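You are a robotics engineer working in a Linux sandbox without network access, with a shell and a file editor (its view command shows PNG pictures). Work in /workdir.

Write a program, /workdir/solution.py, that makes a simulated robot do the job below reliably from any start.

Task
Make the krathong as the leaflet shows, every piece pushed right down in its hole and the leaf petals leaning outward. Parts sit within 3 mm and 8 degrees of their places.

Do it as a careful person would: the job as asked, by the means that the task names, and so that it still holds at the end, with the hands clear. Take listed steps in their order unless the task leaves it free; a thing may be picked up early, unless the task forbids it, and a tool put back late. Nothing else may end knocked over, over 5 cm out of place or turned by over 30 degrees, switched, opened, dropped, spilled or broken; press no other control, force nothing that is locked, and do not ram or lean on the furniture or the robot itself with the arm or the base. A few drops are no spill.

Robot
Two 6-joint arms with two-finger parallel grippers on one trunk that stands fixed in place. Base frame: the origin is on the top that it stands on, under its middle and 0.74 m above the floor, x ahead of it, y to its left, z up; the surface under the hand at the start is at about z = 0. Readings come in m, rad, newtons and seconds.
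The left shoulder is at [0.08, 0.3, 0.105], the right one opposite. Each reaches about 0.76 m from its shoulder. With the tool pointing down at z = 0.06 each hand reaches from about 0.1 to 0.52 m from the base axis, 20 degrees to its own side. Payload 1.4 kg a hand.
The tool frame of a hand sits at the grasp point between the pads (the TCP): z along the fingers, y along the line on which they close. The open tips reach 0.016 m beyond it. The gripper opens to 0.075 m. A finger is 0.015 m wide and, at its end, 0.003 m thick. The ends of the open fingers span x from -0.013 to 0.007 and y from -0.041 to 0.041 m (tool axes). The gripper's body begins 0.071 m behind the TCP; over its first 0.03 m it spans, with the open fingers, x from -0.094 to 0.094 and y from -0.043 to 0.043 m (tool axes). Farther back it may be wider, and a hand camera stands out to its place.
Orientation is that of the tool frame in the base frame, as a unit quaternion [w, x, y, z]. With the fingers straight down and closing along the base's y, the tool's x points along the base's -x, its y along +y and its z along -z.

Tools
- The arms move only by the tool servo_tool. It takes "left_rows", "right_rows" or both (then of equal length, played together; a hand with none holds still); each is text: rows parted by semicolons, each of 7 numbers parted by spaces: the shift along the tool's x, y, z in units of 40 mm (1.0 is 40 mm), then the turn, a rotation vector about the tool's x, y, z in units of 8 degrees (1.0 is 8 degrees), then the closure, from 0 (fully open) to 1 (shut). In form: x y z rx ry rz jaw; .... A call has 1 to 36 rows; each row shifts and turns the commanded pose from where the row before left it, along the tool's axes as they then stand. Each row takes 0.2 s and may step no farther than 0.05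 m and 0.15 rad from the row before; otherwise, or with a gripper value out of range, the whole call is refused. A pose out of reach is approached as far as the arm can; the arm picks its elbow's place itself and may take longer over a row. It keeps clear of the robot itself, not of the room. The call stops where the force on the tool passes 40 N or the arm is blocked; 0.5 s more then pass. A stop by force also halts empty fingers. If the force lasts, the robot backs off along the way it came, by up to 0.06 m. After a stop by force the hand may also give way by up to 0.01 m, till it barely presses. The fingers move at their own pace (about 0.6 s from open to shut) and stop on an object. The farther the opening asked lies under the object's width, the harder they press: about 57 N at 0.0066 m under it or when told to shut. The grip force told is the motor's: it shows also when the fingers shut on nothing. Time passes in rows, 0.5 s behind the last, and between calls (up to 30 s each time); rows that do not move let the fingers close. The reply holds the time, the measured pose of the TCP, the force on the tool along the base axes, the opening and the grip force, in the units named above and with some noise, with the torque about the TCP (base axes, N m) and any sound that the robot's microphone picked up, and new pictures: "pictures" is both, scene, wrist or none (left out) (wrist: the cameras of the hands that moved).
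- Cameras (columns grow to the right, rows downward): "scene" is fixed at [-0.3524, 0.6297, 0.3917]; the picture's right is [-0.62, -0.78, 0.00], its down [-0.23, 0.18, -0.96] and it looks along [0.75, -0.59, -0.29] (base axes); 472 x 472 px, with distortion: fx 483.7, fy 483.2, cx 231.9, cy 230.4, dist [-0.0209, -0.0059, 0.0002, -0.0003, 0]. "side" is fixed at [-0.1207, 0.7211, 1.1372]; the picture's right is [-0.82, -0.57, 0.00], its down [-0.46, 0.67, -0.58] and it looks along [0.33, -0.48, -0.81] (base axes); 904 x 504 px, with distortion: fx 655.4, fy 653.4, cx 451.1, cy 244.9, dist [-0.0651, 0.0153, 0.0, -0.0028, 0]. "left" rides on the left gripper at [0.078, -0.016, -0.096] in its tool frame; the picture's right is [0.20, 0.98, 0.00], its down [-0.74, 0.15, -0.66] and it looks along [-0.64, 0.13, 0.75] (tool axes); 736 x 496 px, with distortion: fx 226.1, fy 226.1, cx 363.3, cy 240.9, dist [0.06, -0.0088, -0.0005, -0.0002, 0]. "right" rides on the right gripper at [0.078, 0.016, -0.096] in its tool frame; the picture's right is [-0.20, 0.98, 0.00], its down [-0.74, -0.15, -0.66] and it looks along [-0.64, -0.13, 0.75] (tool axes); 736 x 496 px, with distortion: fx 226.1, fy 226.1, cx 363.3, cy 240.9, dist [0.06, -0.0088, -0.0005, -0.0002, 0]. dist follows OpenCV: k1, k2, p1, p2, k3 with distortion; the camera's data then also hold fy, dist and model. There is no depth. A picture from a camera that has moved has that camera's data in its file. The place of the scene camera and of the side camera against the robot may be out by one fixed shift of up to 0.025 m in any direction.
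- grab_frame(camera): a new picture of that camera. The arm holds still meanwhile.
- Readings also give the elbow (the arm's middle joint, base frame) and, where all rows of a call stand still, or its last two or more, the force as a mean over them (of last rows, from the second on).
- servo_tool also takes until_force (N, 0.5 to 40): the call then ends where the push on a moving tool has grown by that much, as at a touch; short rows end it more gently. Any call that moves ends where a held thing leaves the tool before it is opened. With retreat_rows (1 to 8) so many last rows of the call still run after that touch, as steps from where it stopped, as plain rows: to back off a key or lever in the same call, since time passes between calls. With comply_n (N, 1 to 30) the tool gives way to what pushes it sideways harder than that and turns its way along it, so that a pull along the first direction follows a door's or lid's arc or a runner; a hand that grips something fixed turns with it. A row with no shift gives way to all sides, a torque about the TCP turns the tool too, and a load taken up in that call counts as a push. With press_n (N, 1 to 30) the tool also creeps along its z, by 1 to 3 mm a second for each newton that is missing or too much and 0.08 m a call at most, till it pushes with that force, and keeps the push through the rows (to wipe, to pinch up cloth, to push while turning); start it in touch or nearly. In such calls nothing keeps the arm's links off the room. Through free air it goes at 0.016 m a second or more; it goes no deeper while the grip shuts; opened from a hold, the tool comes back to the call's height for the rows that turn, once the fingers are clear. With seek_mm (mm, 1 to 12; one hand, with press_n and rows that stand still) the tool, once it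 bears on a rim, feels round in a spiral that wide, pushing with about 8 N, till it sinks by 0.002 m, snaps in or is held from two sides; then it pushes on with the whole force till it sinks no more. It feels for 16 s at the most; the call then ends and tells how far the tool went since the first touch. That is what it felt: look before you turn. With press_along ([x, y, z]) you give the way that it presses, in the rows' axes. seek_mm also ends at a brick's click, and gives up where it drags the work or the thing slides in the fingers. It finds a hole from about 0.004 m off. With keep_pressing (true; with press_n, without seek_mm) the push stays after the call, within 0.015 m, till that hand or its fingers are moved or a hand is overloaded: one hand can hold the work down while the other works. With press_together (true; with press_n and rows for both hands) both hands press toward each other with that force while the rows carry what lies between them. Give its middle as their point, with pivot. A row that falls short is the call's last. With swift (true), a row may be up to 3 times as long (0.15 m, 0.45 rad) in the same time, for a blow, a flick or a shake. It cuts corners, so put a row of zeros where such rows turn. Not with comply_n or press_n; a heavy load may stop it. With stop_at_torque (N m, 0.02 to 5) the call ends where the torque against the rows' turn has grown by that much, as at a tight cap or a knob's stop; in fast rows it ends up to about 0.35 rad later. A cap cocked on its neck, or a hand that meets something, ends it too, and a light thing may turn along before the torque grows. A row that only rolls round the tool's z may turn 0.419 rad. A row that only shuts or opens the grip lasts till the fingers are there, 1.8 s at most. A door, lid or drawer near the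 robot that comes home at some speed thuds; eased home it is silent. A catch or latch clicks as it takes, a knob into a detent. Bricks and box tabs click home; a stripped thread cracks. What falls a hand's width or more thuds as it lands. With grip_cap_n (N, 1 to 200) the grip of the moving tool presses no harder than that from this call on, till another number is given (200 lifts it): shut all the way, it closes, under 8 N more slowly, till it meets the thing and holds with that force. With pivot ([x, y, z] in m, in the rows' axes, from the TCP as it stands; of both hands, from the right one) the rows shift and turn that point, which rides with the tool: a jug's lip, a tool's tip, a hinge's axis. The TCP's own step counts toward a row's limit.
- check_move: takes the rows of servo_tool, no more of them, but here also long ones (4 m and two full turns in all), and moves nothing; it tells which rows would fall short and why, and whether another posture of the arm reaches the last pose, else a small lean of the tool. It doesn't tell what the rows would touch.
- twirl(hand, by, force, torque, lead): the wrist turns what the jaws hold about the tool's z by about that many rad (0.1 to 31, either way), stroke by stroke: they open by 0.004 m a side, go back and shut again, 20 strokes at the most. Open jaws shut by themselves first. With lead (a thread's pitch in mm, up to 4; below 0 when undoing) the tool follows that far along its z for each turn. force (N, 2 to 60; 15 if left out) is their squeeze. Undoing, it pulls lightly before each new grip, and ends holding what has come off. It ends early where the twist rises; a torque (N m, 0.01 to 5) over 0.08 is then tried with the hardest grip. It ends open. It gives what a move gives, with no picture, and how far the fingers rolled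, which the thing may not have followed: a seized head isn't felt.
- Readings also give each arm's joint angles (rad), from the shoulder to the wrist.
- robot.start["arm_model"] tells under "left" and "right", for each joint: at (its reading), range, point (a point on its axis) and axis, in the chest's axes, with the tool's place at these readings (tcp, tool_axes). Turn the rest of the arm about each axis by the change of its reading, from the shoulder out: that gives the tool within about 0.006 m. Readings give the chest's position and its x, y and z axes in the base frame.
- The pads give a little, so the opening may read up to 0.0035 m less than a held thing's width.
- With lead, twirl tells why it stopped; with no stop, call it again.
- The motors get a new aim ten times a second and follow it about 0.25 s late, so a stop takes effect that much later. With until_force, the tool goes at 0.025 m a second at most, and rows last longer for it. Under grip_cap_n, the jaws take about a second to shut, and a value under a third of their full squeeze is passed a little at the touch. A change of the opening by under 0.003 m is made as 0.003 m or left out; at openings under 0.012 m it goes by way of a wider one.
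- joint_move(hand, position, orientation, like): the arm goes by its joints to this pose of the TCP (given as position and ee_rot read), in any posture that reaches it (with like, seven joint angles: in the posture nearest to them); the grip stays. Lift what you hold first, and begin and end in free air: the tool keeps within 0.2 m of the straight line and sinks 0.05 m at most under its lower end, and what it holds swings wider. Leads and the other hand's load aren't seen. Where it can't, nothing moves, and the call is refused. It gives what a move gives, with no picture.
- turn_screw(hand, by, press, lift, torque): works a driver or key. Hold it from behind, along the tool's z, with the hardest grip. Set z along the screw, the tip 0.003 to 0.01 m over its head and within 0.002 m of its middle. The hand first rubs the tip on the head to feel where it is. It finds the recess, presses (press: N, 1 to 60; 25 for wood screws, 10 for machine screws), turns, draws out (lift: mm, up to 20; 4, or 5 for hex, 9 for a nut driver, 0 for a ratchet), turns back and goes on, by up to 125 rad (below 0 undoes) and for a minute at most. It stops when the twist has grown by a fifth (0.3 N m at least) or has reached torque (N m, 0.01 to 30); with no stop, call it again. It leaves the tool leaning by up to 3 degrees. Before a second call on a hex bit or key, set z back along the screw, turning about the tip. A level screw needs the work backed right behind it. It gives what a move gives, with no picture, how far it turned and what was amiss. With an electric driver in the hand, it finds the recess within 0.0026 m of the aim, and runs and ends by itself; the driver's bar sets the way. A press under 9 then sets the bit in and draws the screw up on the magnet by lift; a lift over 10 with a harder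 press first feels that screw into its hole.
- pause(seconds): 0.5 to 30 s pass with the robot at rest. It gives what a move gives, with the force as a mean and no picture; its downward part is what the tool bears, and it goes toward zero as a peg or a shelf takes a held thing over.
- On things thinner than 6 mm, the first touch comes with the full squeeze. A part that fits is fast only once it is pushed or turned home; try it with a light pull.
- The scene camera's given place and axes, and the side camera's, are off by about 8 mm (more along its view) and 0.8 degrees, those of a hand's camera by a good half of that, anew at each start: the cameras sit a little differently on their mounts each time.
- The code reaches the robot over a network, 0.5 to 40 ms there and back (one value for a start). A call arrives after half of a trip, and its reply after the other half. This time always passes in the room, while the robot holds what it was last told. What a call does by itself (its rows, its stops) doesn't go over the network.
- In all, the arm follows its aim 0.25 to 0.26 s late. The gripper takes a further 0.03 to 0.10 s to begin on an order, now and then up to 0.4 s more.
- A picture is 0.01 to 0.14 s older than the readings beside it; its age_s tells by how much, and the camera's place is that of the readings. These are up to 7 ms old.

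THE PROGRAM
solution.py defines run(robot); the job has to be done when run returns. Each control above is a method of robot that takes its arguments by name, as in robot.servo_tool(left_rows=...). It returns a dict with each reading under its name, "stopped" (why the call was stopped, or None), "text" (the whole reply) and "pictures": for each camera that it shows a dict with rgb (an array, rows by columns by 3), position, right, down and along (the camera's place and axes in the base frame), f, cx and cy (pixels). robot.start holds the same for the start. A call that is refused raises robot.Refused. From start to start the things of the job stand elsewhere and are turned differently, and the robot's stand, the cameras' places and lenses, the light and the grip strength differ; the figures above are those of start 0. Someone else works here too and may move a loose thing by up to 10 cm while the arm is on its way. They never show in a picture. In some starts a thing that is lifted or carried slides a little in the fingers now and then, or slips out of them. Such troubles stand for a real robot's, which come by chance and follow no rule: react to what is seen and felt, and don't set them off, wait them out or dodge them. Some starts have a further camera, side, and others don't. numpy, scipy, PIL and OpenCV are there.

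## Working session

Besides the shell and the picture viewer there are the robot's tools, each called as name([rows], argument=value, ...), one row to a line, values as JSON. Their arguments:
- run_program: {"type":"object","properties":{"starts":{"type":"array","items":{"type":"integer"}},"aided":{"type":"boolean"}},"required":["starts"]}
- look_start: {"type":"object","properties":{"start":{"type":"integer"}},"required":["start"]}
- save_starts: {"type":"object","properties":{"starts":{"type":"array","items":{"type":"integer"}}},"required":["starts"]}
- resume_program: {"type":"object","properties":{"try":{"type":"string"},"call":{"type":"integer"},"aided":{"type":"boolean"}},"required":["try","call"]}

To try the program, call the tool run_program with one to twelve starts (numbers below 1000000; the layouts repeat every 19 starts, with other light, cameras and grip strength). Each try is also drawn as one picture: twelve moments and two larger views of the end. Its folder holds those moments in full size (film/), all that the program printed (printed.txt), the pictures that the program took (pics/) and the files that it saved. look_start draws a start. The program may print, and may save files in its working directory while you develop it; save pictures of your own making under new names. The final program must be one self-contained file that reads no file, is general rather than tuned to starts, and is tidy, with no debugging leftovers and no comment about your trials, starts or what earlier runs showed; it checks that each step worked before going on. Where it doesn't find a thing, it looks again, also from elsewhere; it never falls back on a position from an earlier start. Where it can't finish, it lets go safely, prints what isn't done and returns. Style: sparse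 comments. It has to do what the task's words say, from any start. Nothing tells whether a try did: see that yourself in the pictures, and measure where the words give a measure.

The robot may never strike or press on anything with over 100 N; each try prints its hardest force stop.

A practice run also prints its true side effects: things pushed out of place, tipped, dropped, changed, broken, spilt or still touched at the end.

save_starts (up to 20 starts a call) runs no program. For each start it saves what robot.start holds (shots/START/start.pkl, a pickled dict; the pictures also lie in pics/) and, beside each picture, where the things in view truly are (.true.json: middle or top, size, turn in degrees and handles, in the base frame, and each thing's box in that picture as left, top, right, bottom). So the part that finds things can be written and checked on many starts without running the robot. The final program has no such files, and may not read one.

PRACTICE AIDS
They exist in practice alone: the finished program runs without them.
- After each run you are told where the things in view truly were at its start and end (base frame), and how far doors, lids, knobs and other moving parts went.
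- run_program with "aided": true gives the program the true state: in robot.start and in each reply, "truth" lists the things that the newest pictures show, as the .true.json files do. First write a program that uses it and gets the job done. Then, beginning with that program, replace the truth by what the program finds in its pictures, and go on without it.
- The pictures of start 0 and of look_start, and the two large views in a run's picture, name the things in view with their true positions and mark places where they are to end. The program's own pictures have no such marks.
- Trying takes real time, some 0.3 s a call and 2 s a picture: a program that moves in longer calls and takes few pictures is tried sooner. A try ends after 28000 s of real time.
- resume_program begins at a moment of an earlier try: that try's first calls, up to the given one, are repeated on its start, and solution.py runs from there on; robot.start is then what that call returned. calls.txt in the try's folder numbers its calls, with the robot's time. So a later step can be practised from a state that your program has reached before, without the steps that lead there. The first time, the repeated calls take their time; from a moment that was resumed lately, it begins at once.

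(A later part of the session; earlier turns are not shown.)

```bash
cd /workdir; cat prog/h_plan.py
```

```text
# ---------------------------------------------------------------- ways to hold a piece

class Grip:
    """The part of a piece that is taken by its sides: their ends in y and z and its width in mm, and the force."""

    def __init__(self, start, end, width, force):
        self.width, self.force = width * MM, force
        self.wide, self.slack = max(self.width + 8 * MM, 18 * MM), max(self.width + 4 * MM, 14 * MM)
        self.line = along(MM * np.array([0, *start]), MM * np.array([0, *end]), 1.5 * MM)


GRIPS = {'petal': Grip((0.2, 2), (2.8, 26), 46.5, 2), 'marigold': Grip((0, 12), (0, 18), 36, 2),
         'amaranth': Grip((0, 11), (0, 17), 25, 1), 'candle': Grip((0, 44), (0, 56), 12.8, 20),
         'incense': Grip((0, 66), (0, 80), 3.6, 20)}
PAD = np.array([-0.5 * MM, 0, FINGER[0, 0]])
HOVER, DEPTH, TIP = 40 * MM, 16.4 * MM, -16.4 * MM * EZ
DETOUR, HOPELESS = 5.5, 7.0
# The farther a part of the hand is from its tips, the more room it wants.
MARGINS = np.minimum(0.06 * norm(hand_balls('left', 0)[:, :3] - PAD), 5 * MM)


def beyond(excess):
    """A cost that rises steeply past a limit."""
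    return 3 * np.maximum(excess, 0) / MM


def crowding(room, weight=1.0):
    near = np.exp(-(room - MARGINS).clip(-5 * MM) / (2.5 * MM)).sum(-1)
    return weight * np.log1p(0.1 * near) + beyond(-(room - 0.3 * MARGINS).min(-1) - 0.7 * MM)


def strain(q, least=0.03):
    return 0.5 * np.exp(-(slack(q) - least).clip(0) / 0.08) + 60 * (least - slack(q)).clip(0)


def ball_gaps(balls, T, thing):
    P = apply(T, balls[..., :3])
    return thing.distance(P.reshape(-1, 3)).reshape(P.shape[:2]) - balls[..., 3]


def in_pads(P):
    """How far points in the tool's frame lie inside the pads' outline."""
    x, z = P[..., 0], P[..., 2]
    back = np.interp(-z, -FINGER[:, 0], FINGER[:, 1])
    return np.min([FINGER[0, 0] - z, FINGER_FRONT - x, 0.8 * (x - back), z + 0.03], 0)


def grasp_cost(kind, G, width):
    """What speaks against tool poses G in the piece's frame, closing along its x from this opening."""
    grip, shape, back = GRIPS[kind], piece_shape(kind), inv(G)
    hold = np.min([np.sort(in_pads(apply(back, grip.line + s * grip.width / 2 * EX)))[:, -3:].mean(1) for s in (-1, 1)], 0)
    free = ball_gaps(hand_balls('left', width), G, shape).min(1)
    wider = shape.rows[np.abs(shape.rows[:, 0, 0]) > grip.width / 2 + MM, 0]
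    foul = in_pads(apply(back, wider)).max(1, initial=-1.0)
    aside, askew = apply(back, grip.line.mean(0))[:, 1], 1 - G[:, 0, 1] ** 2
    return (1.2 * np.exp(-hold.clip(0) / (2.5 * MM)) + beyond(MM - hold) + 2 * np.exp(-free.clip(0) / (1.5 * MM))
            + beyond(MM - free) + 2 * np.exp(foul.clip(None, 0) / (1.5 * MM)) + beyond(foul + MM)
            + 9 * askew + (aside / (6 * MM)) ** 2)


@functools.lru_cache(None)
def grasps(kind):
    """Square grasps from all sides, each at the best place on the part, and their costs."""
    grip = GRIPS[kind]
    depth, face, lean = map(np.ravel, np.meshgrid(MM * np.array([2.5, 5, 9]), (1, -1), DEG * np.arange(-180, 180, 7.5)))
    R = turn(EX, lean) @ frame(-EZ, face[:, None] * EY)
    G = pose(R, grip.line[:, None] - (R @ (PAD - depth[:, None] * EZ)[..., None])[..., 0])
    cost = np.array([grasp_cost(kind, each, grip.wide) for each in G])
    cost += (norm(grip.line - grip.line.mean(0))[:, None] / 0.025) ** 2
    G, cost = G[cost.argmin(0), np.arange(len(R))], cost.min(0)
    return G[cost < 3], cost[cost < 3]


def spins(kind):
    """Turns about a piece's axis that leave it the same."""
    return pose(turn(EZ, DEG * np.arange(0, 1 if kind == 'petal' else 180, 15)))


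# How the pieces lie on a bare table: either face up.
RESTS = {kind: turn(EX, DEG * np.array(tilts)) for kind, tilts in (
    ('petal', (107, -78)), ('marigold', (57, -57)), ('amaranth', (69, -69)), ('candle', (90, -90)), ('incense', (90, -90)))}


def from_above(R, G):
    """Which grasps can be made on a piece that lies like this."""
    return G[:, :3, 2] @ R[2] < -0.66


def squared(kind, G):
    """Tool poses in the frame of a round piece, with that frame turned so that they close along its x."""
    return G if kind == 'petal' else pose(turn(EZ, -heading(G[..., :3, 1]))) @ G


def aligned(kind, T):
    """A piece's pose in the tool's frame once the fingers have shut: in their middle and, but for a flower, square."""
    middle, x = GRIPS[kind].line.mean(0), T[:3, 0] * np.sign(T[1, 0])
    R = T[:3, :3] if kind in FLOWERS else turn(unit(np.cross(x, EY)), np.arccos(min(x[1], 1))) @ T[:3, :3]
    return pose(R, apply(T, middle) * [1, 0, 1] - R @ middle)


@functools.lru_cache(None)
def piece_balls(kind):
    balls = []
    for solid in piece_shape(kind).solids:
        P = lattice(solid.points.min(0), solid.points.max(0), MM)
        inside = -solid.distance(P)
        while (inside > 0).any():
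            k = inside.argmax()
            balls.append([*P[k], inside[k] + MM])
            inside[norm(P - P[k]) < inside[k] + 6 * MM] = 0
    return np.array(balls)


def load_of(kind, T):
    balls = piece_balls(kind)
    return np.c_[apply(T, balls[:, :3]), balls[:, 3]]


class Planner(Scout):
    """Chooses grasps, holes, and places to lay a piece down for a better grasp."""

    def __init__(self, robot):
        super().__init__(robot)
        self.failed = []

    def load(self, arm):
        return load_of(arm.held.kind, arm.held.node.T) if arm.held else None

    def free_holes(self, kind):
        return [k for k, (name, _) in enumerate(HOLES) if name == kind and k not in self.seated]

    def hole(self, k):
        return self.base.T @ HOLES[k][1]

    def in_hole(self, piece):
        tip = apply(piece.T, -14 * MM * EZ)[None]
        return piece.T[2, 2] > 0.9 and any(holder.distance(tip)[0] < -2 * MM for holder in self.holders())

    def rate(self, arm, T, width, things, rise=None, limit=HOPELESS):
        """What it costs to stand at these tool poses, to come and go along the fingers, and to rise so far."""
        shape, T = T.shape[:-2], T.reshape(-1, 4, 4)
        stands = [(T, 0.03, 1), (backed(T, 0.012), -0.02, 0.3), (backed(T, HOVER), -0.14, 0.3)]
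        stands += [] if rise is None else [(shifted(T, rise), 0.01, 0.3)]
        cost, postures, width = np.zeros(len(T)), [], np.broadcast_to(width, len(T))
        for poses, least, weight in stands:
            postures.append(arm.joints(poses))
            cost += strain(postures[-1], least) * (0.4 + 0.6 * weight)
        for q, (_, _, weight) in zip(postures, stands):
            k = cost < limit
            if k.any():
                cost[k] += crowding(self.room(arm, q[k].clip(Q_LOW, Q_HIGH), width[k], things, each=True), weight)
        for old in self.failed:
            far, wide = gap(T, old)
            cost += 1.5 * np.exp(-far / 0.03 - wide / 0.4)
        return np.where(cost < limit, cost, np.inf).reshape(shape)

    def rate_setting(self, arm, kind, G, k, limit=3.5):
        """The cost of setting a piece in a hole, for each of these grasps and each turn about its axis."""
        balls = load_of(kind, self.hole(k))
        cost = self.rate(arm, self.hole(k) @ spins(kind) @ G[:, None], GRIPS[kind].slack,
                         self.obstacles(self.seated.get(k)), (DEPTH + 12 * MM) * EZ, limit)
        covered = gaps(balls[:, :3], balls[:, 3], self.loose).min() < -MM
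        blind = unit(apply(G, arm.mount()[:3, 3]) - TIP)[:, 2] > 0.75
        return cost + (0.8 * (1 + G[:, 2, 2]) + 0.4 * blind + DETOUR * covered)[:, None]

    def outlook(self, kind, holes):
        """For each arm, the cost of setting with each square grasp in each of these holes."""
        G, cost = grasps(kind)
        tables = {arm: np.transpose([self.rate_setting(arm, kind, G, k).min(1) + 0.5 * cost for k in holes])
                  for arm in self.arms}
        best = np.minimum(*tables.values())
        suits = np.array([best[from_above(R, G)].min(0) < DETOUR for R in RESTS[kind]])
        faces = [int(piece.T[2, 1] < 0) for piece in self.loose if piece.kind == kind == 'petal' and not self.in_hole(piece)]
        demand = np.minimum((suits / np.maximum(suits.sum(1, keepdims=True), 1))[faces].sum(0), 1)
        return SimpleNamespace(holes=holes, demand=demand, suits=suits.any(1),
                               costs={arm: (table + demand).min(1) for arm, table in tables.items()})

    def onward(self, piece, arm, outlook):
        """What is still to pay once the arm has the piece, for each square grasp."""
        G = grasps(piece.kind)[0]
        suits = outlook.suits[int(piece.T[2, 1] < 0)] if piece.kind == 'petal' else outlook.suits.any()
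        awkward = np.min([G[:, :3, 2] @ R[2] for R in RESTS[piece.kind]], 0) + 0.75
        return np.minimum(outlook.costs[arm], DETOUR * (2 - suits) + 6 * awkward.clip(0))

    def plan_pick(self, piece, arm, outlook, rounds, near=None):
        """The best way for this arm to take the piece: square grasps first, then small changes to them."""
        kind, others = piece.kind, self.obstacles(piece)
        grip, square, onward = GRIPS[kind], grasps(kind)[0], self.onward(piece, arm, outlook)
        rise = (DEPTH + 3 * MM) * piece.T[:3, 2] if self.in_hole(piece) else None
        weights = np.array([1, 1, 1, 20])

        def judge(T, width):
            cost = self.rate(arm, T, width, others, rise, 90)
            k = np.flatnonzero(np.isfinite(cost))
            G = squared(kind, inv(piece.T) @ T[k])
            cost[k] += grasp_cost(kind, G, width[k]) if len(k) else 0
            total = cost.copy()
            total[k] += onward[cdist((G * weights).reshape(-1, 16), (square * weights).reshape(-1, 16)).argmin(1)]
            return cost, total

        if near:
            T, width = (piece.T @ near.G)[None], np.array([near.width])
        else:
            skews = turn(EZ, DEG * np.array([0, -18, 18] * (kind == 'petal') or [0]))
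            turns = spins(kind) @ pose(p=grip.line.mean(0)) @ pose(skews) @ pose(p=-grip.line.mean(0))
            T = (piece.T @ turns[:, None] @ square).reshape(-1, 4, 4)
            T = T[T[:, 2, 2] < -0.3]
            width = np.full(len(T), grip.wide)
        cost, total = judge(T, width)
        for scale in np.geomspace(0.6 if near else 1.5, 0.25, rounds):
            best = np.argsort(total)[:24]
            k = np.repeat(best[np.isfinite(total[best])], 16)
            if not len(k):
                break
            moves = scale * RNG.normal(size=(len(k), 6)) * np.repeat([1.5 * MM, 7 * DEG], 3) * (RNG.random((len(k), 6)) < 0.6)
            moves[::16] = 0
            T = T[k] @ pose(p=PAD) @ twist(moves) @ pose(p=-PAD)
            width = (width[k] + moves[:, 1] * RNG.normal(0, 2, len(k))).clip(grip.slack, grip.wide + 8 * MM)
            cost, total = judge(T, width)
            keep = total.reshape(-1, 16).argmin(1) + np.arange(0, len(k), 16)
            T, width, cost, total = T[keep], width[keep], cost[keep], total[keep]
        k = total.argmin()
        lifted = load_of(kind, shifted(piece.T, 8 * MM * EZ))
        covered = gaps(lifted[:, :3], lifted[:, 3], [other for other in self.loose if other is not piece]).min() < -MM
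        ease = 0.7 * (kind == 'petal' and rise is not None)
        return SimpleNamespace(piece=piece, arm=arm, G=inv(piece.T) @ T[k], width=width[k], outlook=outlook, risk=cost[k],
                               onward=np.nan_to_num(total[k]) - cost[k], cost=total[k] + ease + 3 * covered + 3 * (not piece.sure))

    def choose(self, pieces, outlook):
        """The cheapest way to take one of these pieces; None if there is no safe one."""
        rough = [self.plan_pick(piece, arm, outlook, 0) for piece in pieces for arm in self.arms]
        best = None
        for plan in sorted((plan for plan in rough if np.isfinite(plan.cost)), key=lambda plan: plan.cost):
            if best and (plan.cost - 0.9 * plan.risk > best.cost or best.risk < 2.2):
                continue
            plan = self.plan_pick(plan.piece, plan.arm, outlook, 4 if plan.risk < 2 else 12)
            if plan.risk < HOPELESS and (not best or plan.cost < best.cost):
                best = plan
        return best

    def plan_swap(self, plan):
        """A way to move a seated petal on to a free slot, so that its own is free for a petal that reaches no other."""
        options = []
        for k, piece in self.seated.items():
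            if piece.kind == 'petal':
                gain = self.plan_pick(plan.piece, plan.arm, self.outlook('petal', [k]), 0).onward
                move = self.choose([piece], plan.outlook) if gain < 1.7 * DETOUR else None
                if move and move.onward < DETOUR:
                    options.append((move.cost + gain, move))
        return min(options, key=lambda option: option[0])[1] if options else None

    def plan_rest(self, arm, outlook):
        """A tool pose at which to lay the held piece on a free part of the table, where it is best taken again."""
        kind, count, things = arm.held.kind, 12000, self.obstacles()
        shape, G = piece_shape(kind), grasps(kind)[0]
        spots = RNG.uniform((0.13, -0.5, 0.01), (0.52, 0.5, 0.01), (count, 3))
        free = np.min([thing.distance(spots) for thing in things], 0) - shape.hull.radius
        spots, free = spots[free > 0], free[free > 0]
        rests = turn(EZ, RNG.uniform(-np.pi, np.pi, len(spots))) @ RESTS[kind][RNG.integers(2, size=len(spots))]
        errors = RNG.normal(0, 1, (len(spots), 3)) * RNG.random((len(spots), 1)) * DEG * np.array([22, 0, 14])

        def lying(R):
            heights = -(R[:, 2] @ shape.points.T).min(1, keepdims=True)
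            return pose(R, (spots - R @ shape.hull.centre) * [1, 1, 0] + heights * EZ)

        T = shifted(lying(rests @ rot(errors)), MM * EZ) @ inv(arm.held.node.T)
        cost = (norm(errors) / (18 * DEG)) ** 2 + 3 * np.exp(-free / 0.02) + strain(arm.joints(T)) + 9 * (T[:, 2, 2] > -0.55)
        places, best = lying(rests), (np.inf, None)
        for k in np.argsort(cost + RNG.random(len(cost)))[:80]:
            total = cost[k] + self.rate(arm, T[k], GRIPS[kind].wide, things)
            if total < best[0]:
                usable = from_above(rests[k], G)
                again = [self.rate(each, places[k] @ G[usable], GRIPS[kind].wide, things)
                         + np.minimum(outlook.costs[each][usable], DETOUR) for each in self.arms]
                best = min(best, (total + min(np.min(again), 2 * DETOUR), T[k]), key=lambda option: option[0])
        return best[1]
```

```bash
cd /workdir; cat prog/i_work.py
```

```text
# ---------------------------------------------------------------- taking, passing and setting pieces

JAW_STIFFNESS = 5.3 / MM
STEADY = 0.4 * MM, 0.08 * DEG
CREEP, SLIP = (0.1 * MM, 0.3 * DEG), ((3 * MM, MM, 3 * MM), (5 * DEG, 10 * DEG, 5 * DEG))
# How a held piece may have moved: along its axis in mm, and about the line between the fingers in degrees.
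SLIPS = [(0, 0), (4, 0), (-5, 0), (0, 12), (0, -12), (8, 0), (4, 20), (4, -20), (-10, 0), (0, 30), (0, -30), (0, 50), (0, -50)]


def off_place(kind, T):
    """How far, and by what angle, a piece is from its place, given its pose in the hole's frame."""
    return norm(T[:3, 3]), norm(rotvec(T)) if kind == 'petal' else np.arccos(min(T[2, 2], 1))


class Worker(Planner):
    """Handles one piece at a time, and checks each step in the pictures."""

    def fix(self, arms, pieces, landmarks, reaches=(6, 3, 2, 1.5)):
        """Takes pictures, and fits the hands' poses and these pieces to them."""
        views = [self.look(arm) for arm in arms]
        for view in views:
            if view.arm.held:
                view.arm.held.node.parent = view.node
        for landmark in landmarks:
            landmark.node.reset(landmark.node.T, STEADY if isinstance(landmark, Holder) else (0.5 * MM, DEG))
        others = self.things() + [arm.held for arm in arms if arm.held]
        matches = fit(views, [*landmarks, *pieces], others, reaches)
        for view in views:
            view.arm.drift = view.node.T @ inv(view.arm.tool()) @ view.arm.drift
        for piece in pieces:
            piece.quality = quality(matches, piece) - max(0.4 - tint_share(views, piece), 0) * (piece.kind != 'incense')
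        return SimpleNamespace(views=views, matches=matches, others=others)

    def on_base(self):
        return [self.base, *self.seated.values()]

    def withdraw(self, arm, far=HOVER):
        """Moves the hand out of a tight place by the clearest straight way."""
        T = arm.tool()
        mix = np.linspace(0, 1, 5)[:, None]
        ways = mix * EZ - (1 - mix) * T[:3, 2]
        ways = unit(np.vstack([ways, np.repeat(ways, 8, 0) + RNG.normal(0, 0.3, (40, 3))]))
        q = arm.joints(shifted(T, far * np.array([0.1, 0.25, 0.5, 1])[:, None, None] * ways).reshape(-1, 4, 4))
        other = self.other(arm)
        things = self.obstacles() + [Thing(gripper(other.width), other.tool())]
        things += [Thing(other.held.shape, other.tool() @ other.held.node.T)] if other.held else []
        room = self.room(arm, np.nan_to_num(q).clip(Q_LOW, Q_HIGH), arm.width, things, self.load(arm), True)
        cost = np.log1p(np.exp(-room.clip(-5 * MM) / (2 * MM)).sum(1)) + 10 * (-slack(q)).clip(0) + 9 * (slack(q) < -0.14)
        cost = cost.reshape(4, -1).sum(0) + 0.5 * (np.arange(len(ways)) > 4)
        self.slide(arm, shifted(T, far * ways[np.argmin(cost)]), 5 * MM)

    def refit(self, arm, piece):
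        """Looks at a loose piece from where the hand is."""
        piece.node.loosen(((2 * MM, 2 * MM, 0.4 * MM), (1.5 * DEG, 1.5 * DEG, 4 * DEG)))
        T = piece.T
        self.fix([arm], [piece], [holder for holder in self.holders() if holder.distance(T[None, :3, 3])[0] < 0.12])
        if piece.quality < SURE[piece.kind] - 0.17:
            piece.node.reset(T)
            raise Setback('the %s is not where it was' % piece.kind)

    def close(self, arm, piece):
        """Shuts the fingers on a piece, which is then known in the tool's frame."""
        grip, kind = GRIPS[piece.kind], piece.kind
        T = inv(squared(kind, inv(piece.T) @ arm.tool()))
        self.grip(arm, 0, grip_cap_n=grip.force)
        if kind not in STICKS:
            # An order this near to the jaws' own aim leaves them as they are, so they don't bite again.
            arm.asked = arm.width - arm.squeeze / JAW_STIFFNESS + 1.5 * MM
            time.sleep(0.5)
        self.play(arm, [arm.aim] * 2)
        T[1, 3] -= apply(T, grip.line.mean(0))[1]
        arm.held = Piece(kind, T, ((2 * MM, MM, 2 * MM), (5 * DEG, 8 * DEG, 5 * DEG)))
        arm.held.shape = piece_shape(kind, 1.0 if kind in STICKS else round(np.clip(arm.width / grip.width, 0.7, 1), 2))
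        arm.held.node.cover = np.linalg.inv(arm.held.node.info)

    def holding(self, arm):
        return arm.width > 0.5 * GRIPS[arm.held.kind].width

    def release(self, arm):
        grip, arm.held = GRIPS[arm.held.kind], None
        self.grip(arm, grip.wide, grip_cap_n=200)

    def check_hold(self, arm, arms, landmarks=(), touched=False):
        """Finds how the piece sits in the fingers; it may have slid, or swung about the line between them."""
        piece = arm.held
        if not self.holding(arm):
            raise Setback('the %s has left the fingers' % piece.kind)
        piece.node.loosen(CREEP)
        before = piece.node.T
        seen = self.fix(arms, [piece], landmarks)
        found = [(evidence(seen.matches, piece) + 3, piece.node.T, piece.node.cover, piece.quality)]
        pivot = pose(p=apply(before, GRIPS[piece.kind].line.mean(0)))
        for slide, angle in SLIPS:
            if max(found, key=lambda each: each[0])[3] > 0.7 and not (touched and len(found) < 3):
                break
            piece.node.reset(pivot @ pose(turn(EY, angle * DEG)) @ inv(pivot) @ before @ pose(p=slide * MM * EZ), SLIP)
            matches = fit(seen.views, [piece], seen.others, (8, 5, 3, 2, 1.5), [view.node for view in seen.views])
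            found.append((evidence(matches, piece) - abs(angle) / 15, piece.node.T, piece.node.cover,
                          quality(matches, piece)))
        _, piece.node.T, piece.node.cover, piece.quality = max(found, key=lambda each: each[0])
        return seen

    def pick(self, plan):
        arm, piece, kind = plan.arm, plan.piece, plan.piece.kind
        arm.asked = plan.width
        self.travel(arm, arm.joints(backed(piece.T @ plan.G, HOVER)).clip(Q_LOW, Q_HIGH), make_way=True)
        self.refit(arm, piece)
        plan = self.plan_pick(piece, arm, plan.outlook, 4, plan)
        if plan.risk > HOPELESS + 1:
            raise Setback('no room for the fingers')
        arm.asked, T = plan.width, piece.T @ plan.G
        centre = apply(piece.T, GRIPS[kind].line.mean(0))
        self.settle(arm, backed(T, 14 * MM), MM, PAD)
        self.refit(arm, piece)
        T = shifted(T, apply(piece.T, GRIPS[kind].line.mean(0)) - centre)
        self.failed.append(T)
        tips = apply(T, PAD + np.outer([-0.5, 0.5], EY) * (plan.width + 3 * MM))
        low = clearance(tips - MM * EZ, self.holders()).min() < 1.5 * MM
        self.settle(arm, backed(T, 4 * MM), MM, PAD, 0.7)
        self.slide(arm, shifted(T, -MM * low * EZ), 3 * MM, 0.6)
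        standing = self.in_hole(piece)
        self.close(arm, piece)
        if not self.holding(arm):
            self.release(arm)
            self.withdraw(arm)
            piece.quality = 0
            raise Setback('the fingers missed the %s' % kind)
        self.loose.remove(piece)
        if standing:
            self.slide(arm, shifted(T, (DEPTH + 5 * MM) * piece.T[:3, 2]), 3 * MM)
        self.withdraw(arm, 15 * MM if standing else 30 * MM)
        self.check_hold(arm, [arm])
        self.failed.pop()

    def watch(self, arm, T, hole, earlier):
        """Takes the other hand's camera to where it sees the hole and the piece over it from a new side."""
        helper, piece = self.other(arm), arm.held
        stands = arm.joints(np.array([T, backed(T, HOVER)])).clip(Q_LOW, Q_HIGH)
        points = apply(hole, np.vstack([MOUTHS[piece.kind][::2], along(3 * MM * EZ, 35 * MM * EZ, 4 * MM)]))
        helper.asked = OPEN
        q = self.viewpoints(helper, hole[:3, 3] + 0.02 * EZ, (0.13, 0.26), (12, 65), 900,
                            [self.as_obstacle(arm, each, OPEN) for each in stands])
        if not len(q):
            return
        eyes = (helper.tool(q) @ helper.mount())[:, :3, 3]
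        seen = self.in_sight(helper, q, points, 40)
        hiding = [*arm.blockers(), *self.seated.values(), Thing(piece.shape.solids[-1], arm.tool() @ piece.node.T)]
        for eye, row in zip(eyes, seen):
            for thing in hiding[:-1] if piece.kind in STICKS else hiding:
                row &= ~thing.crossed(eye, points, MM)
        rays = hole[:3, 3] - eyes
        worth = (seen.mean(1) + 0.05) * norm(rays[:, :2]) ** 0.7 / norm(rays) ** 1.7
        for eye in earlier:
            worth *= 0.3 + np.abs(np.cross(unit(rays), unit(hole[:3, 3] - eye))[:, 2])
        for k in np.argsort(-worth)[:4]:
            path = self.route(helper, q[k], self.obstacles() + [self.as_obstacle(arm)])
            if path is not None:
                helper.drift, helper.lead = np.eye(4), np.zeros(3)
                self.play(helper, [*path, q[k], q[k]])
                return

    def set_in(self, arm, k, spin):
        piece, kind = arm.held, arm.held.kind

        def goal(height):
            return shifted(self.hole(k) @ spin @ inv(piece.node.T), height * EZ)

        def tip():
            return apply(inv(self.hole(k)) @ piece.T, TIP)

        def measure():
            seen = self.check_hold(arm, self.arms, self.on_base())
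            if not np.isfinite(self.rate(arm, goal(0), GRIPS[kind].wide, self.obstacles(), DEPTH * EZ, HOPELESS)):
                raise Setback('the %s has turned in the fingers' % kind)
            return seen

        self.travel(arm, arm.joints(goal(DEPTH + 14 * MM)).clip(Q_LOW, Q_HIGH), make_way=True)
        eyes = [(arm.tool() @ arm.mount())[:3, 3]]
        for _ in range(2):
            self.watch(arm, goal(0), self.hole(k), eyes[-1:])
            eyes += [view.eye() for view in measure().views if view.arm is not arm]
        for _ in range(4):
            for _ in range(4):
                self.settle(arm, goal(DEPTH + 2.5 * MM), 0.5 * MM, apply(piece.node.T, TIP))
                measure()
                if norm(tip()[:2]) < 0.6 * MM:
                    break
            self.slide(arm, goal(DEPTH - 7 * MM), 0.6 * MM, 0.5)
            self.check_hold(arm, self.arms, self.on_base())
            if tip()[2] < -3 * MM and norm(tip()[:2]) < 2.5 * MM:
                break
            self.slide(arm, shifted(arm.tool(), 8 * MM * EZ), 3 * MM)
            measure()
        else:
            raise Setback('the %s did not go in' % kind)
        self.slide(arm, goal(-2 * MM), 0.9 * MM, 0.5)
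        self.check_hold(arm, self.arms, self.on_base())
        free = Piece(kind, piece.T, (2 * MM, 4 * DEG))
        self.loose.append(free)
        self.release(arm)
        self.withdraw(arm)
        self.fix(self.arms, [free], self.on_base())
        far, wide = off_place(kind, inv(self.hole(k)) @ free.T)
        if far > 2.2 * MM or wide > 7.5 * DEG or free.quality < SURE[kind] - 0.17:
            free.quality = 0
            raise Setback('the %s is not right down' % kind)
        self.loose.remove(free)
        free.node = Node(inv(self.base.T) @ free.T, parent=self.base.node)
        self.seated[k] = free
        self.base.shape = base_shape(tuple(sorted(self.seated)))

    def carry_on(self, arm):
        """Sets the held piece if this grasp allows it, else passes it to the other hand."""
        kind, G = arm.held.kind, inv(arm.held.node.T)
        cost = self.rate_setting(arm, kind, G[None])[0]
        if not np.isfinite(cost).any():
            raise Setback('no way to set the %s' % kind)
        spare = np.minimum(self.outlook(kind)[self.other(arm)].holes, 4)
        n, turned = np.unravel_index(np.argmin(cost - 0.5 * spare[:, None]), cost.shape)
        return self.set_in(arm, self.free_holes(kind)[n], spins(kind)[turned])
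```

```bash
cd /workdir; cat prog/a_kin.py prog/c_model.py
```

```text
"""Makes the krathong: finds the pieces with the hand cameras and sets them into the base in the leaflet's order."""
import contextlib
import functools
import itertools
import time
from collections import Counter
from types import SimpleNamespace

import cv2
import numpy as np
from scipy import ndimage, optimize
from scipy.spatial import ConvexHull, cKDTree
from scipy.spatial.distance import cdist
from scipy.spatial.transform import Rotation

MM = 0.001
DEG = np.pi / 180
EX, EY, EZ = np.eye(3)
SIDE = {'left': 1.0, 'right': -1.0}
RNG = np.random.default_rng(0)


class Setback(Exception):
    """A step did not work; the job looks again and goes on."""


# ---------------------------------------------------------------- poses, one or many at a time

def norm(v):
    return np.linalg.norm(v, axis=-1)


def unit(v):
    v = np.asarray(v, float)
    return v / (norm(v)[..., None] + 1e-12)


def rot(v):
    v = np.asarray(v, float)
    if v.ndim == 1:
        return cv2.Rodrigues(v)[0]
    return Rotation.from_rotvec(v.reshape(-1, 3)).as_matrix().reshape(v.shape + (3,))


def turn(axis, angle):
    return rot(np.asarray(angle)[..., None] * axis)


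def rotvec(R):
    return Rotation.from_matrix(R[..., :3, :3].reshape(-1, 3, 3)).as_rotvec().reshape(R.shape[:-2] + (3,))


def pose(R=np.eye(3), p=(0, 0, 0)):
    T = np.zeros(np.broadcast_shapes(np.shape(R)[:-2], np.shape(p)[:-1]) + (4, 4))
    T[..., :3, :3], T[..., :3, 3], T[..., 3, 3] = R, p, 1
    return T


def inv(T):
    R = T[..., :3, :3].swapaxes(-1, -2)
    return pose(R, -(R @ T[..., :3, 3:])[..., 0])


def apply(T, P):
    shift = T[..., None, :3, 3] if np.ndim(P) > 1 else T[..., :3, 3]
    return np.asarray(P) @ T[..., :3, :3].swapaxes(-1, -2) + shift


def twist(x):
    return pose(rot(x[..., 3:6]), x[..., :3])


def untwist(T):
    return np.concatenate([T[..., :3, 3], rotvec(T)], -1)


def shifted(T, d):
    return pose(T[..., :3, :3], T[..., :3, 3] + d)


def backed(T, d):
    return shifted(T, -d * T[..., :3, 2])


def frame(z, x):
    z = unit(z)
    x = unit(x - z * (x * z).sum(-1, keepdims=True))
    return np.stack(np.broadcast_arrays(x, np.cross(z, x), z), -1)


def polar(a, elevation=0.0):
    a, elevation = np.broadcast_arrays(a, elevation)
    return np.stack([np.cos(a) * np.cos(elevation), np.sin(a) * np.cos(elevation), np.sin(elevation)], -1)


def wrap(a, period=2 * np.pi):
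    return (a + period / 2) % period - period / 2


def heading(v):
    return np.arctan2(v[..., 1], v[..., 0])


def gap(A, B):
    return norm(A[..., :3, 3] - B[..., :3, 3]), norm(rotvec(inv(A) @ B))


def straight(A, B, step):
    """Poses along the line from A, which is left out, to B."""
    far, wide = gap(A, B)
    n = max(1, int(np.ceil(max(far, 0.15 * wide) / step)))
    return A @ twist(np.arange(1, n + 1)[:, None] / n * untwist(inv(A) @ B))


def along(a, b, step):
    n = max(1, int(round(norm(b - a) / step)))
    return a + (b - a) * ((np.arange(n) + 0.5) / n)[:, None]


# ---------------------------------------------------------------- kinematics

Q_LOW = np.array([-2.583, -1.535, 0.45, -1.535, 0.235, -2.059])
Q_HIGH = np.array([3.019, 2.059, 3.054, 1.535, 2.906, 2.059])
UPPER, FORE, FORE_UP, WRIST, HAND, CRANK = 0.264, 0.245, 0.06, 0.074, 0.1664, 0.044
SHOULDER_R, SHOULDER_Z = 0.02, 0.105
TOOL_AT_REST = np.array([[0, 0, 1.0], [0, 1, 0], [-1, 0, 0]])


def foot(hand):
    return np.array([0.06, 0.3 * SIDE[hand], 0.0])


def chain(hand, q):
    """The tool's pose, and the places of shoulder, elbow, the forearm's two ends and the wrist."""
    s = SIDE[hand]
    R1 = turn(EZ, -s * q[..., 0])
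    R3 = R1 @ turn(EY, q[..., 1] + q[..., 2] - np.pi / 2)
    R4 = R3 @ turn(EY, q[..., 3])
    R6 = R4 @ turn(EZ, s * (q[..., 4] - np.pi / 2)) @ turn(EX, -s * q[..., 5])
    shoulder = foot(hand) + R1 @ [SHOULDER_R, 0, SHOULDER_Z]
    elbow = shoulder + R1 @ turn(EY, q[..., 1]) @ [0, 0, UPPER]
    end = elbow + R3 @ [FORE, 0, FORE_UP]
    wrist = end + R4 @ [WRIST, 0, 0]
    tool = pose(R6 @ TOOL_AT_REST, wrist + R6 @ [HAND, 0, -CRANK])
    return tool, np.stack([shoulder, elbow, elbow + R3 @ [FORE_UP, 0, FORE_UP], end, wrist], -2)


def fk(hand, q):
    return chain(hand, q)[0]


def ik(hand, T):
    """Joint angles for tool poses; NaN where they are out of reach."""
    s = SIDE[hand]
    x, z = T[..., :3, 0], T[..., :3, 2]
    w = T[..., :3, 3] - CRANK * x - HAND * z - foot(hand)
    az = heading(w)
    c, n = np.cos(az), np.sin(az)
    pitch = np.arctan2(-z[..., 2], z[..., 0] * c + z[..., 1] * n)
    yaw = np.arcsin(np.clip(z[..., 1] * c - z[..., 0] * n, -1, 1))
    r = norm(w[..., :2]) - SHOULDER_R - WRIST * np.cos(pitch)
    h = w[..., 2] - SHOULDER_Z + WRIST * np.sin(pitch)
    fore, d = np.hypot(FORE, FORE_UP), np.hypot(r, h)
    with np.errstate(invalid='ignore'):
        q2 = np.arctan2(r, h) - np.arccos((UPPER ** 2 + d ** 2 - fore ** 2) / (2 * UPPER * d))
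        q3 = np.arccos((d ** 2 - UPPER ** 2 - fore ** 2) / (2 * UPPER * fore)) + np.arctan2(FORE_UP, FORE)
    up = polar(az, np.pi / 2 - pitch)
    q6 = -s * np.arctan2((x * np.cross(up, z)).sum(-1), -(x * up).sum(-1))
    return np.stack([-s * az, q2, q3, wrap(pitch - (q2 + q3 - np.pi / 2)), np.pi / 2 + s * yaw, q6], -1)


def slack(q):
    """How far the nearest joint is from its limit."""
    return np.nan_to_num(np.minimum(q - Q_LOW, Q_HIGH - q), nan=-1.0).min(-1)


# ---------------------------------------------------------------- the gripper and the things of the job

# Cuts through a finger: z, x of its back, and y of its inner and outer face beyond half the opening.
FINGER = MM * np.array([[16, -4, 0, 3], [13, -8, 0, 3.5], [1, -17, 0.5, 5.5], [-8, -24, 1, 7.5], [-20, -33, 1.6, 11],
                        [-38, -53, 2.6, 17], [-54, -82, 3.5, 24], [-61, -94, 4, 24], [-70, -94, 4, 24]])
FINGER_FRONT = 6.5 * MM


@functools.lru_cache(None)
def gripper_at(half):
    solids = [Solid(box((-0.094, -0.045, -0.085), (0.005, 0.045, -0.07)))]
    for s in (-1, 1):
        for cuts in (FINGER[:4], FINGER[3:6], FINGER[5:]):
            solids.append(Solid([[x, s * (half + y), z] for z, back, *faces in cuts
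                                 for x in (back, FINGER_FRONT) for y in faces]))
    return Shape(solids)


def gripper(width):
    return gripper_at(round(width / 2, 4))


def finger_balls():
    balls, z = [], FINGER[0, 0] - 1.6 * MM
    while z > FINGER[-1, 0]:
        back, inner, outer = (np.interp(-z, -FINGER[:, 0], FINGER[:, k]) for k in (1, 2, 3))
        r = (outer - inner) / 2
        xs = np.linspace(back + r, FINGER_FRONT - r, int((FINGER_FRONT - back - 2 * r) / (1.5 * r + MM)) + 2)
        balls += [[x, inner + r, z, r + 0.05 * max(0, 5 * MM - z)] for x in xs]
        z -= 1.4 * r + 0.7 * MM
    return np.array(balls)


FINGER_BALLS = finger_balls()
BODY_BALLS = MM * np.array([[x, y, -79, 13] for x in range(-86, 0, 16) for y in range(-36, 37, 18)]
                           + [[-44, 0, z, 35] for z in range(-112, -180, -22)]
                           + [[x, -x / 5, -118, 10] for x in range(-5, 70, 12)] + [[88, -18, -110, 24]])


def hand_balls(hand, width, load=None):
    """Balls that fill a hand and its load, for one opening or many."""
    fixed = np.vstack([BODY_BALLS * [1, SIDE[hand], 1, 1]] + ([] if load is None else [load]))
    finger = FINGER_BALLS + np.multiply.outer(width, [[0, 0.5, 0, 0]])
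    return np.concatenate([finger, finger * [1, -1, 1, 1], np.broadcast_to(fixed, np.shape(width) + fixed.shape)], -2)


BASE_TOP, BASE_RADIUS, BASE_COLOUR = 40 * MM, 92 * MM, (150, 148, 112)


def circle_of(kind, radius, count, start=0.0):
    angles = start + 2 * np.pi * np.arange(count) / count
    return [(kind, pose(turn(EZ, a - np.pi / 2), radius * polar(a))) for a in angles]


# A hole's frame lies in the base's top, with its y pointing outward.
HOLES = (circle_of('marigold', 49 * MM, 3, np.pi / 3) + circle_of('amaranth', 54 * MM, 3)
         + circle_of('petal', 81 * MM, 9) + circle_of('candle', 0, 1) + circle_of('incense', 27 * MM, 3))
MOUTHS = {'marigold': ring(3.5 * MM, n=10), 'amaranth': ring(2.85 * MM, n=8), 'candle': ring(6.25 * MM),
          'incense': ring(2.15 * MM, n=8),
          'petal': MM * np.array([[10.25, -2.35, 0], [10.25, 2.35, 0], [-10.25, 2.35, 0], [-10.25, -2.35, 0]])}


@functools.lru_cache(None)
def base_shape(filled=()):
    marks = [(apply(T, MOUTHS[kind]), EZ, 'dark') for k, (kind, T) in enumerate(HOLES) if k not in filled]
    return Shape([Solid(lathe([(BASE_RADIUS, -BASE_TOP), (BASE_RADIUS, 0)], 36))], marks)


def mirrored(half):
    half = np.array(half, float)
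    return np.vstack([half, half[::-1] * [-1, 1, 1]])


# A piece's frame is that of its hole when it is right down. Parts are given in mm.
PETAL_LAYERS = [[(17, 3.4, 0.7), (16.9, 5, 12.3), (1.3, 15.8, 49.3)], [(9.5, 4.6, 0.8), (9.3, 6.6, 12.5), (0.5, 12.2, 30.3)],
                [(17.5, -3.7, 0.5), (16.5, 0.5, 25.4)], [(9.9, -4.7, 0.7), (8.8, -2, 17.3)]]
PARTS = {
    'petal': [('green', box((-10, -1.5, -16.4), (10, 1.5, 1))),
              ('green', mirrored([(23.2, -2.3, 0), (23.2, 2.3, 0), (23.4, 1, 27.5), (23.4, 4.9, 27.5),
                                  (2.3, 16.1, 64.2), (2.3, 18.3, 64.2)])),
              ('white', lathe([(2, -3.2), (3.6, -0.7), (2.9, 1.6), (0.4, 4.1)], 8) + [0, 19.1, 67.4])],
    'marigold': [('green', lathe([(3.1, -16), (3.1, 2)], 10)), ('green', lathe([(5.2, 0.3), (7.8, 5)], 10)),
                 ('orange', lathe([(7, 5), (16.6, 9.5), (18.8, 14.2), (17, 21.5), (9.8, 26.8), (3, 28.7)], 14))],
    'amaranth': [('green', lathe([(2.55, -16.2), (2.55, 2)], 10)), ('green', lathe([(2.55, -1.5), (6.2, 3.6)], 10)),
                 ('purple', lathe([(5.3, 2.3), (12.2, 9.1), (13.1, 13.6), (10.9, 20.3), (6.2, 25.8)], 12))],
    'candle': [('yellow', lathe([(6.4, -17), (6.4, 72.4)], 14)), ('white', lathe([(1, 72.4), (1, 81)], 6))],
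    'incense': [('red', lathe([(1.9, -17), (1.9, 7.7)], 8)), ('tan', lathe([(1.8, 7.7), (1.8, 105.4)], 8))]}


@functools.lru_cache(None)
def piece_shape(kind, squash=1.0):
    """A piece, narrowed along its x as in a grip."""
    scale, marks = MM * np.array([squash, 1, 1]), []
    for k, layer in enumerate(PETAL_LAYERS if kind == 'petal' else ()):
        corners = mirrored(layer)[::-1 if k < 2 else 1] * scale
        marks.append((corners, unit(np.cross(corners, np.roll(corners, -1, 0)).sum(0)), 'light'))
    return Shape([Solid(points * scale, colour) for colour, points in PARTS[kind]], marks)


BOARD, RACK_TOP = MM * np.array([137, 150, 8.5]), 28.5 * MM
# A rack's bars: place, length, the kind of each hole, and the holes' spacing.
RACKS = {'left': [(x * MM, 250 * MM, ['petal'] * 3, 85 * MM) for x in (-85, 0, 85)],
         'right': [(-85 * MM, 230 * MM, ['marigold'] * 3, 80 * MM), (0, 230 * MM, ['amaranth'] * 3, 80 * MM),
                   (85 * MM, 250 * MM, ['incense'] * 3 + ['candle'], 60 * MM)]}


def rack_holes(side):
    return [(kind, pose(turn(EZ, -np.pi / 2), (x, (k - (len(kinds) - 1) / 2) * spacing, RACK_TOP)))
            for x, _, kinds, spacing in RACKS[side] for k, kind in enumerate(kinds)]


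@functools.lru_cache(None)
def rack_shape(side):
    tops = [np.array([[1, 1, 0], [-1, 1, 0], [-1, -1, 0], [1, -1, 0]]) * [13 * MM, length / 2, 0] + [x, 0, RACK_TOP]
            for x, length, _, _ in RACKS[side]]
    solids = [Solid(box(-BOARD * [1, 1, 0], BOARD), 'pale')] + [Solid(np.vstack([top, top * [1, 1, 0]])) for top in tops]
    marks = [(top, EZ, 'light') for top in tops] + [(apply(T, MOUTHS[kind]), EZ, 'dark') for kind, T in rack_holes(side)]
    return Shape(solids, marks, 7 * MM)


class Holder(Thing):
    """The base or a rack."""

    def __init__(self, shape, holes, T, spread=None):
        super().__init__(shape, T, spread)
        self.holes = holes


def block(low, high, T=np.eye(4)):
    return Thing(Shape([Solid(box(low, high))]), T)


# The trunk's pole and foot, and the plates under the arms.
STAND = [Thing(Shape([Solid(lathe([(r, 0), (r, top)], 8) - 0.03 * EX)])) for r, top in ((0.025, 1), (0.055, 0.07))]
STAND += [block((0.025, y - 0.1, -0.01), (0.095, y + 0.1, 0.004)) for y in (-0.3, 0.3)]
```

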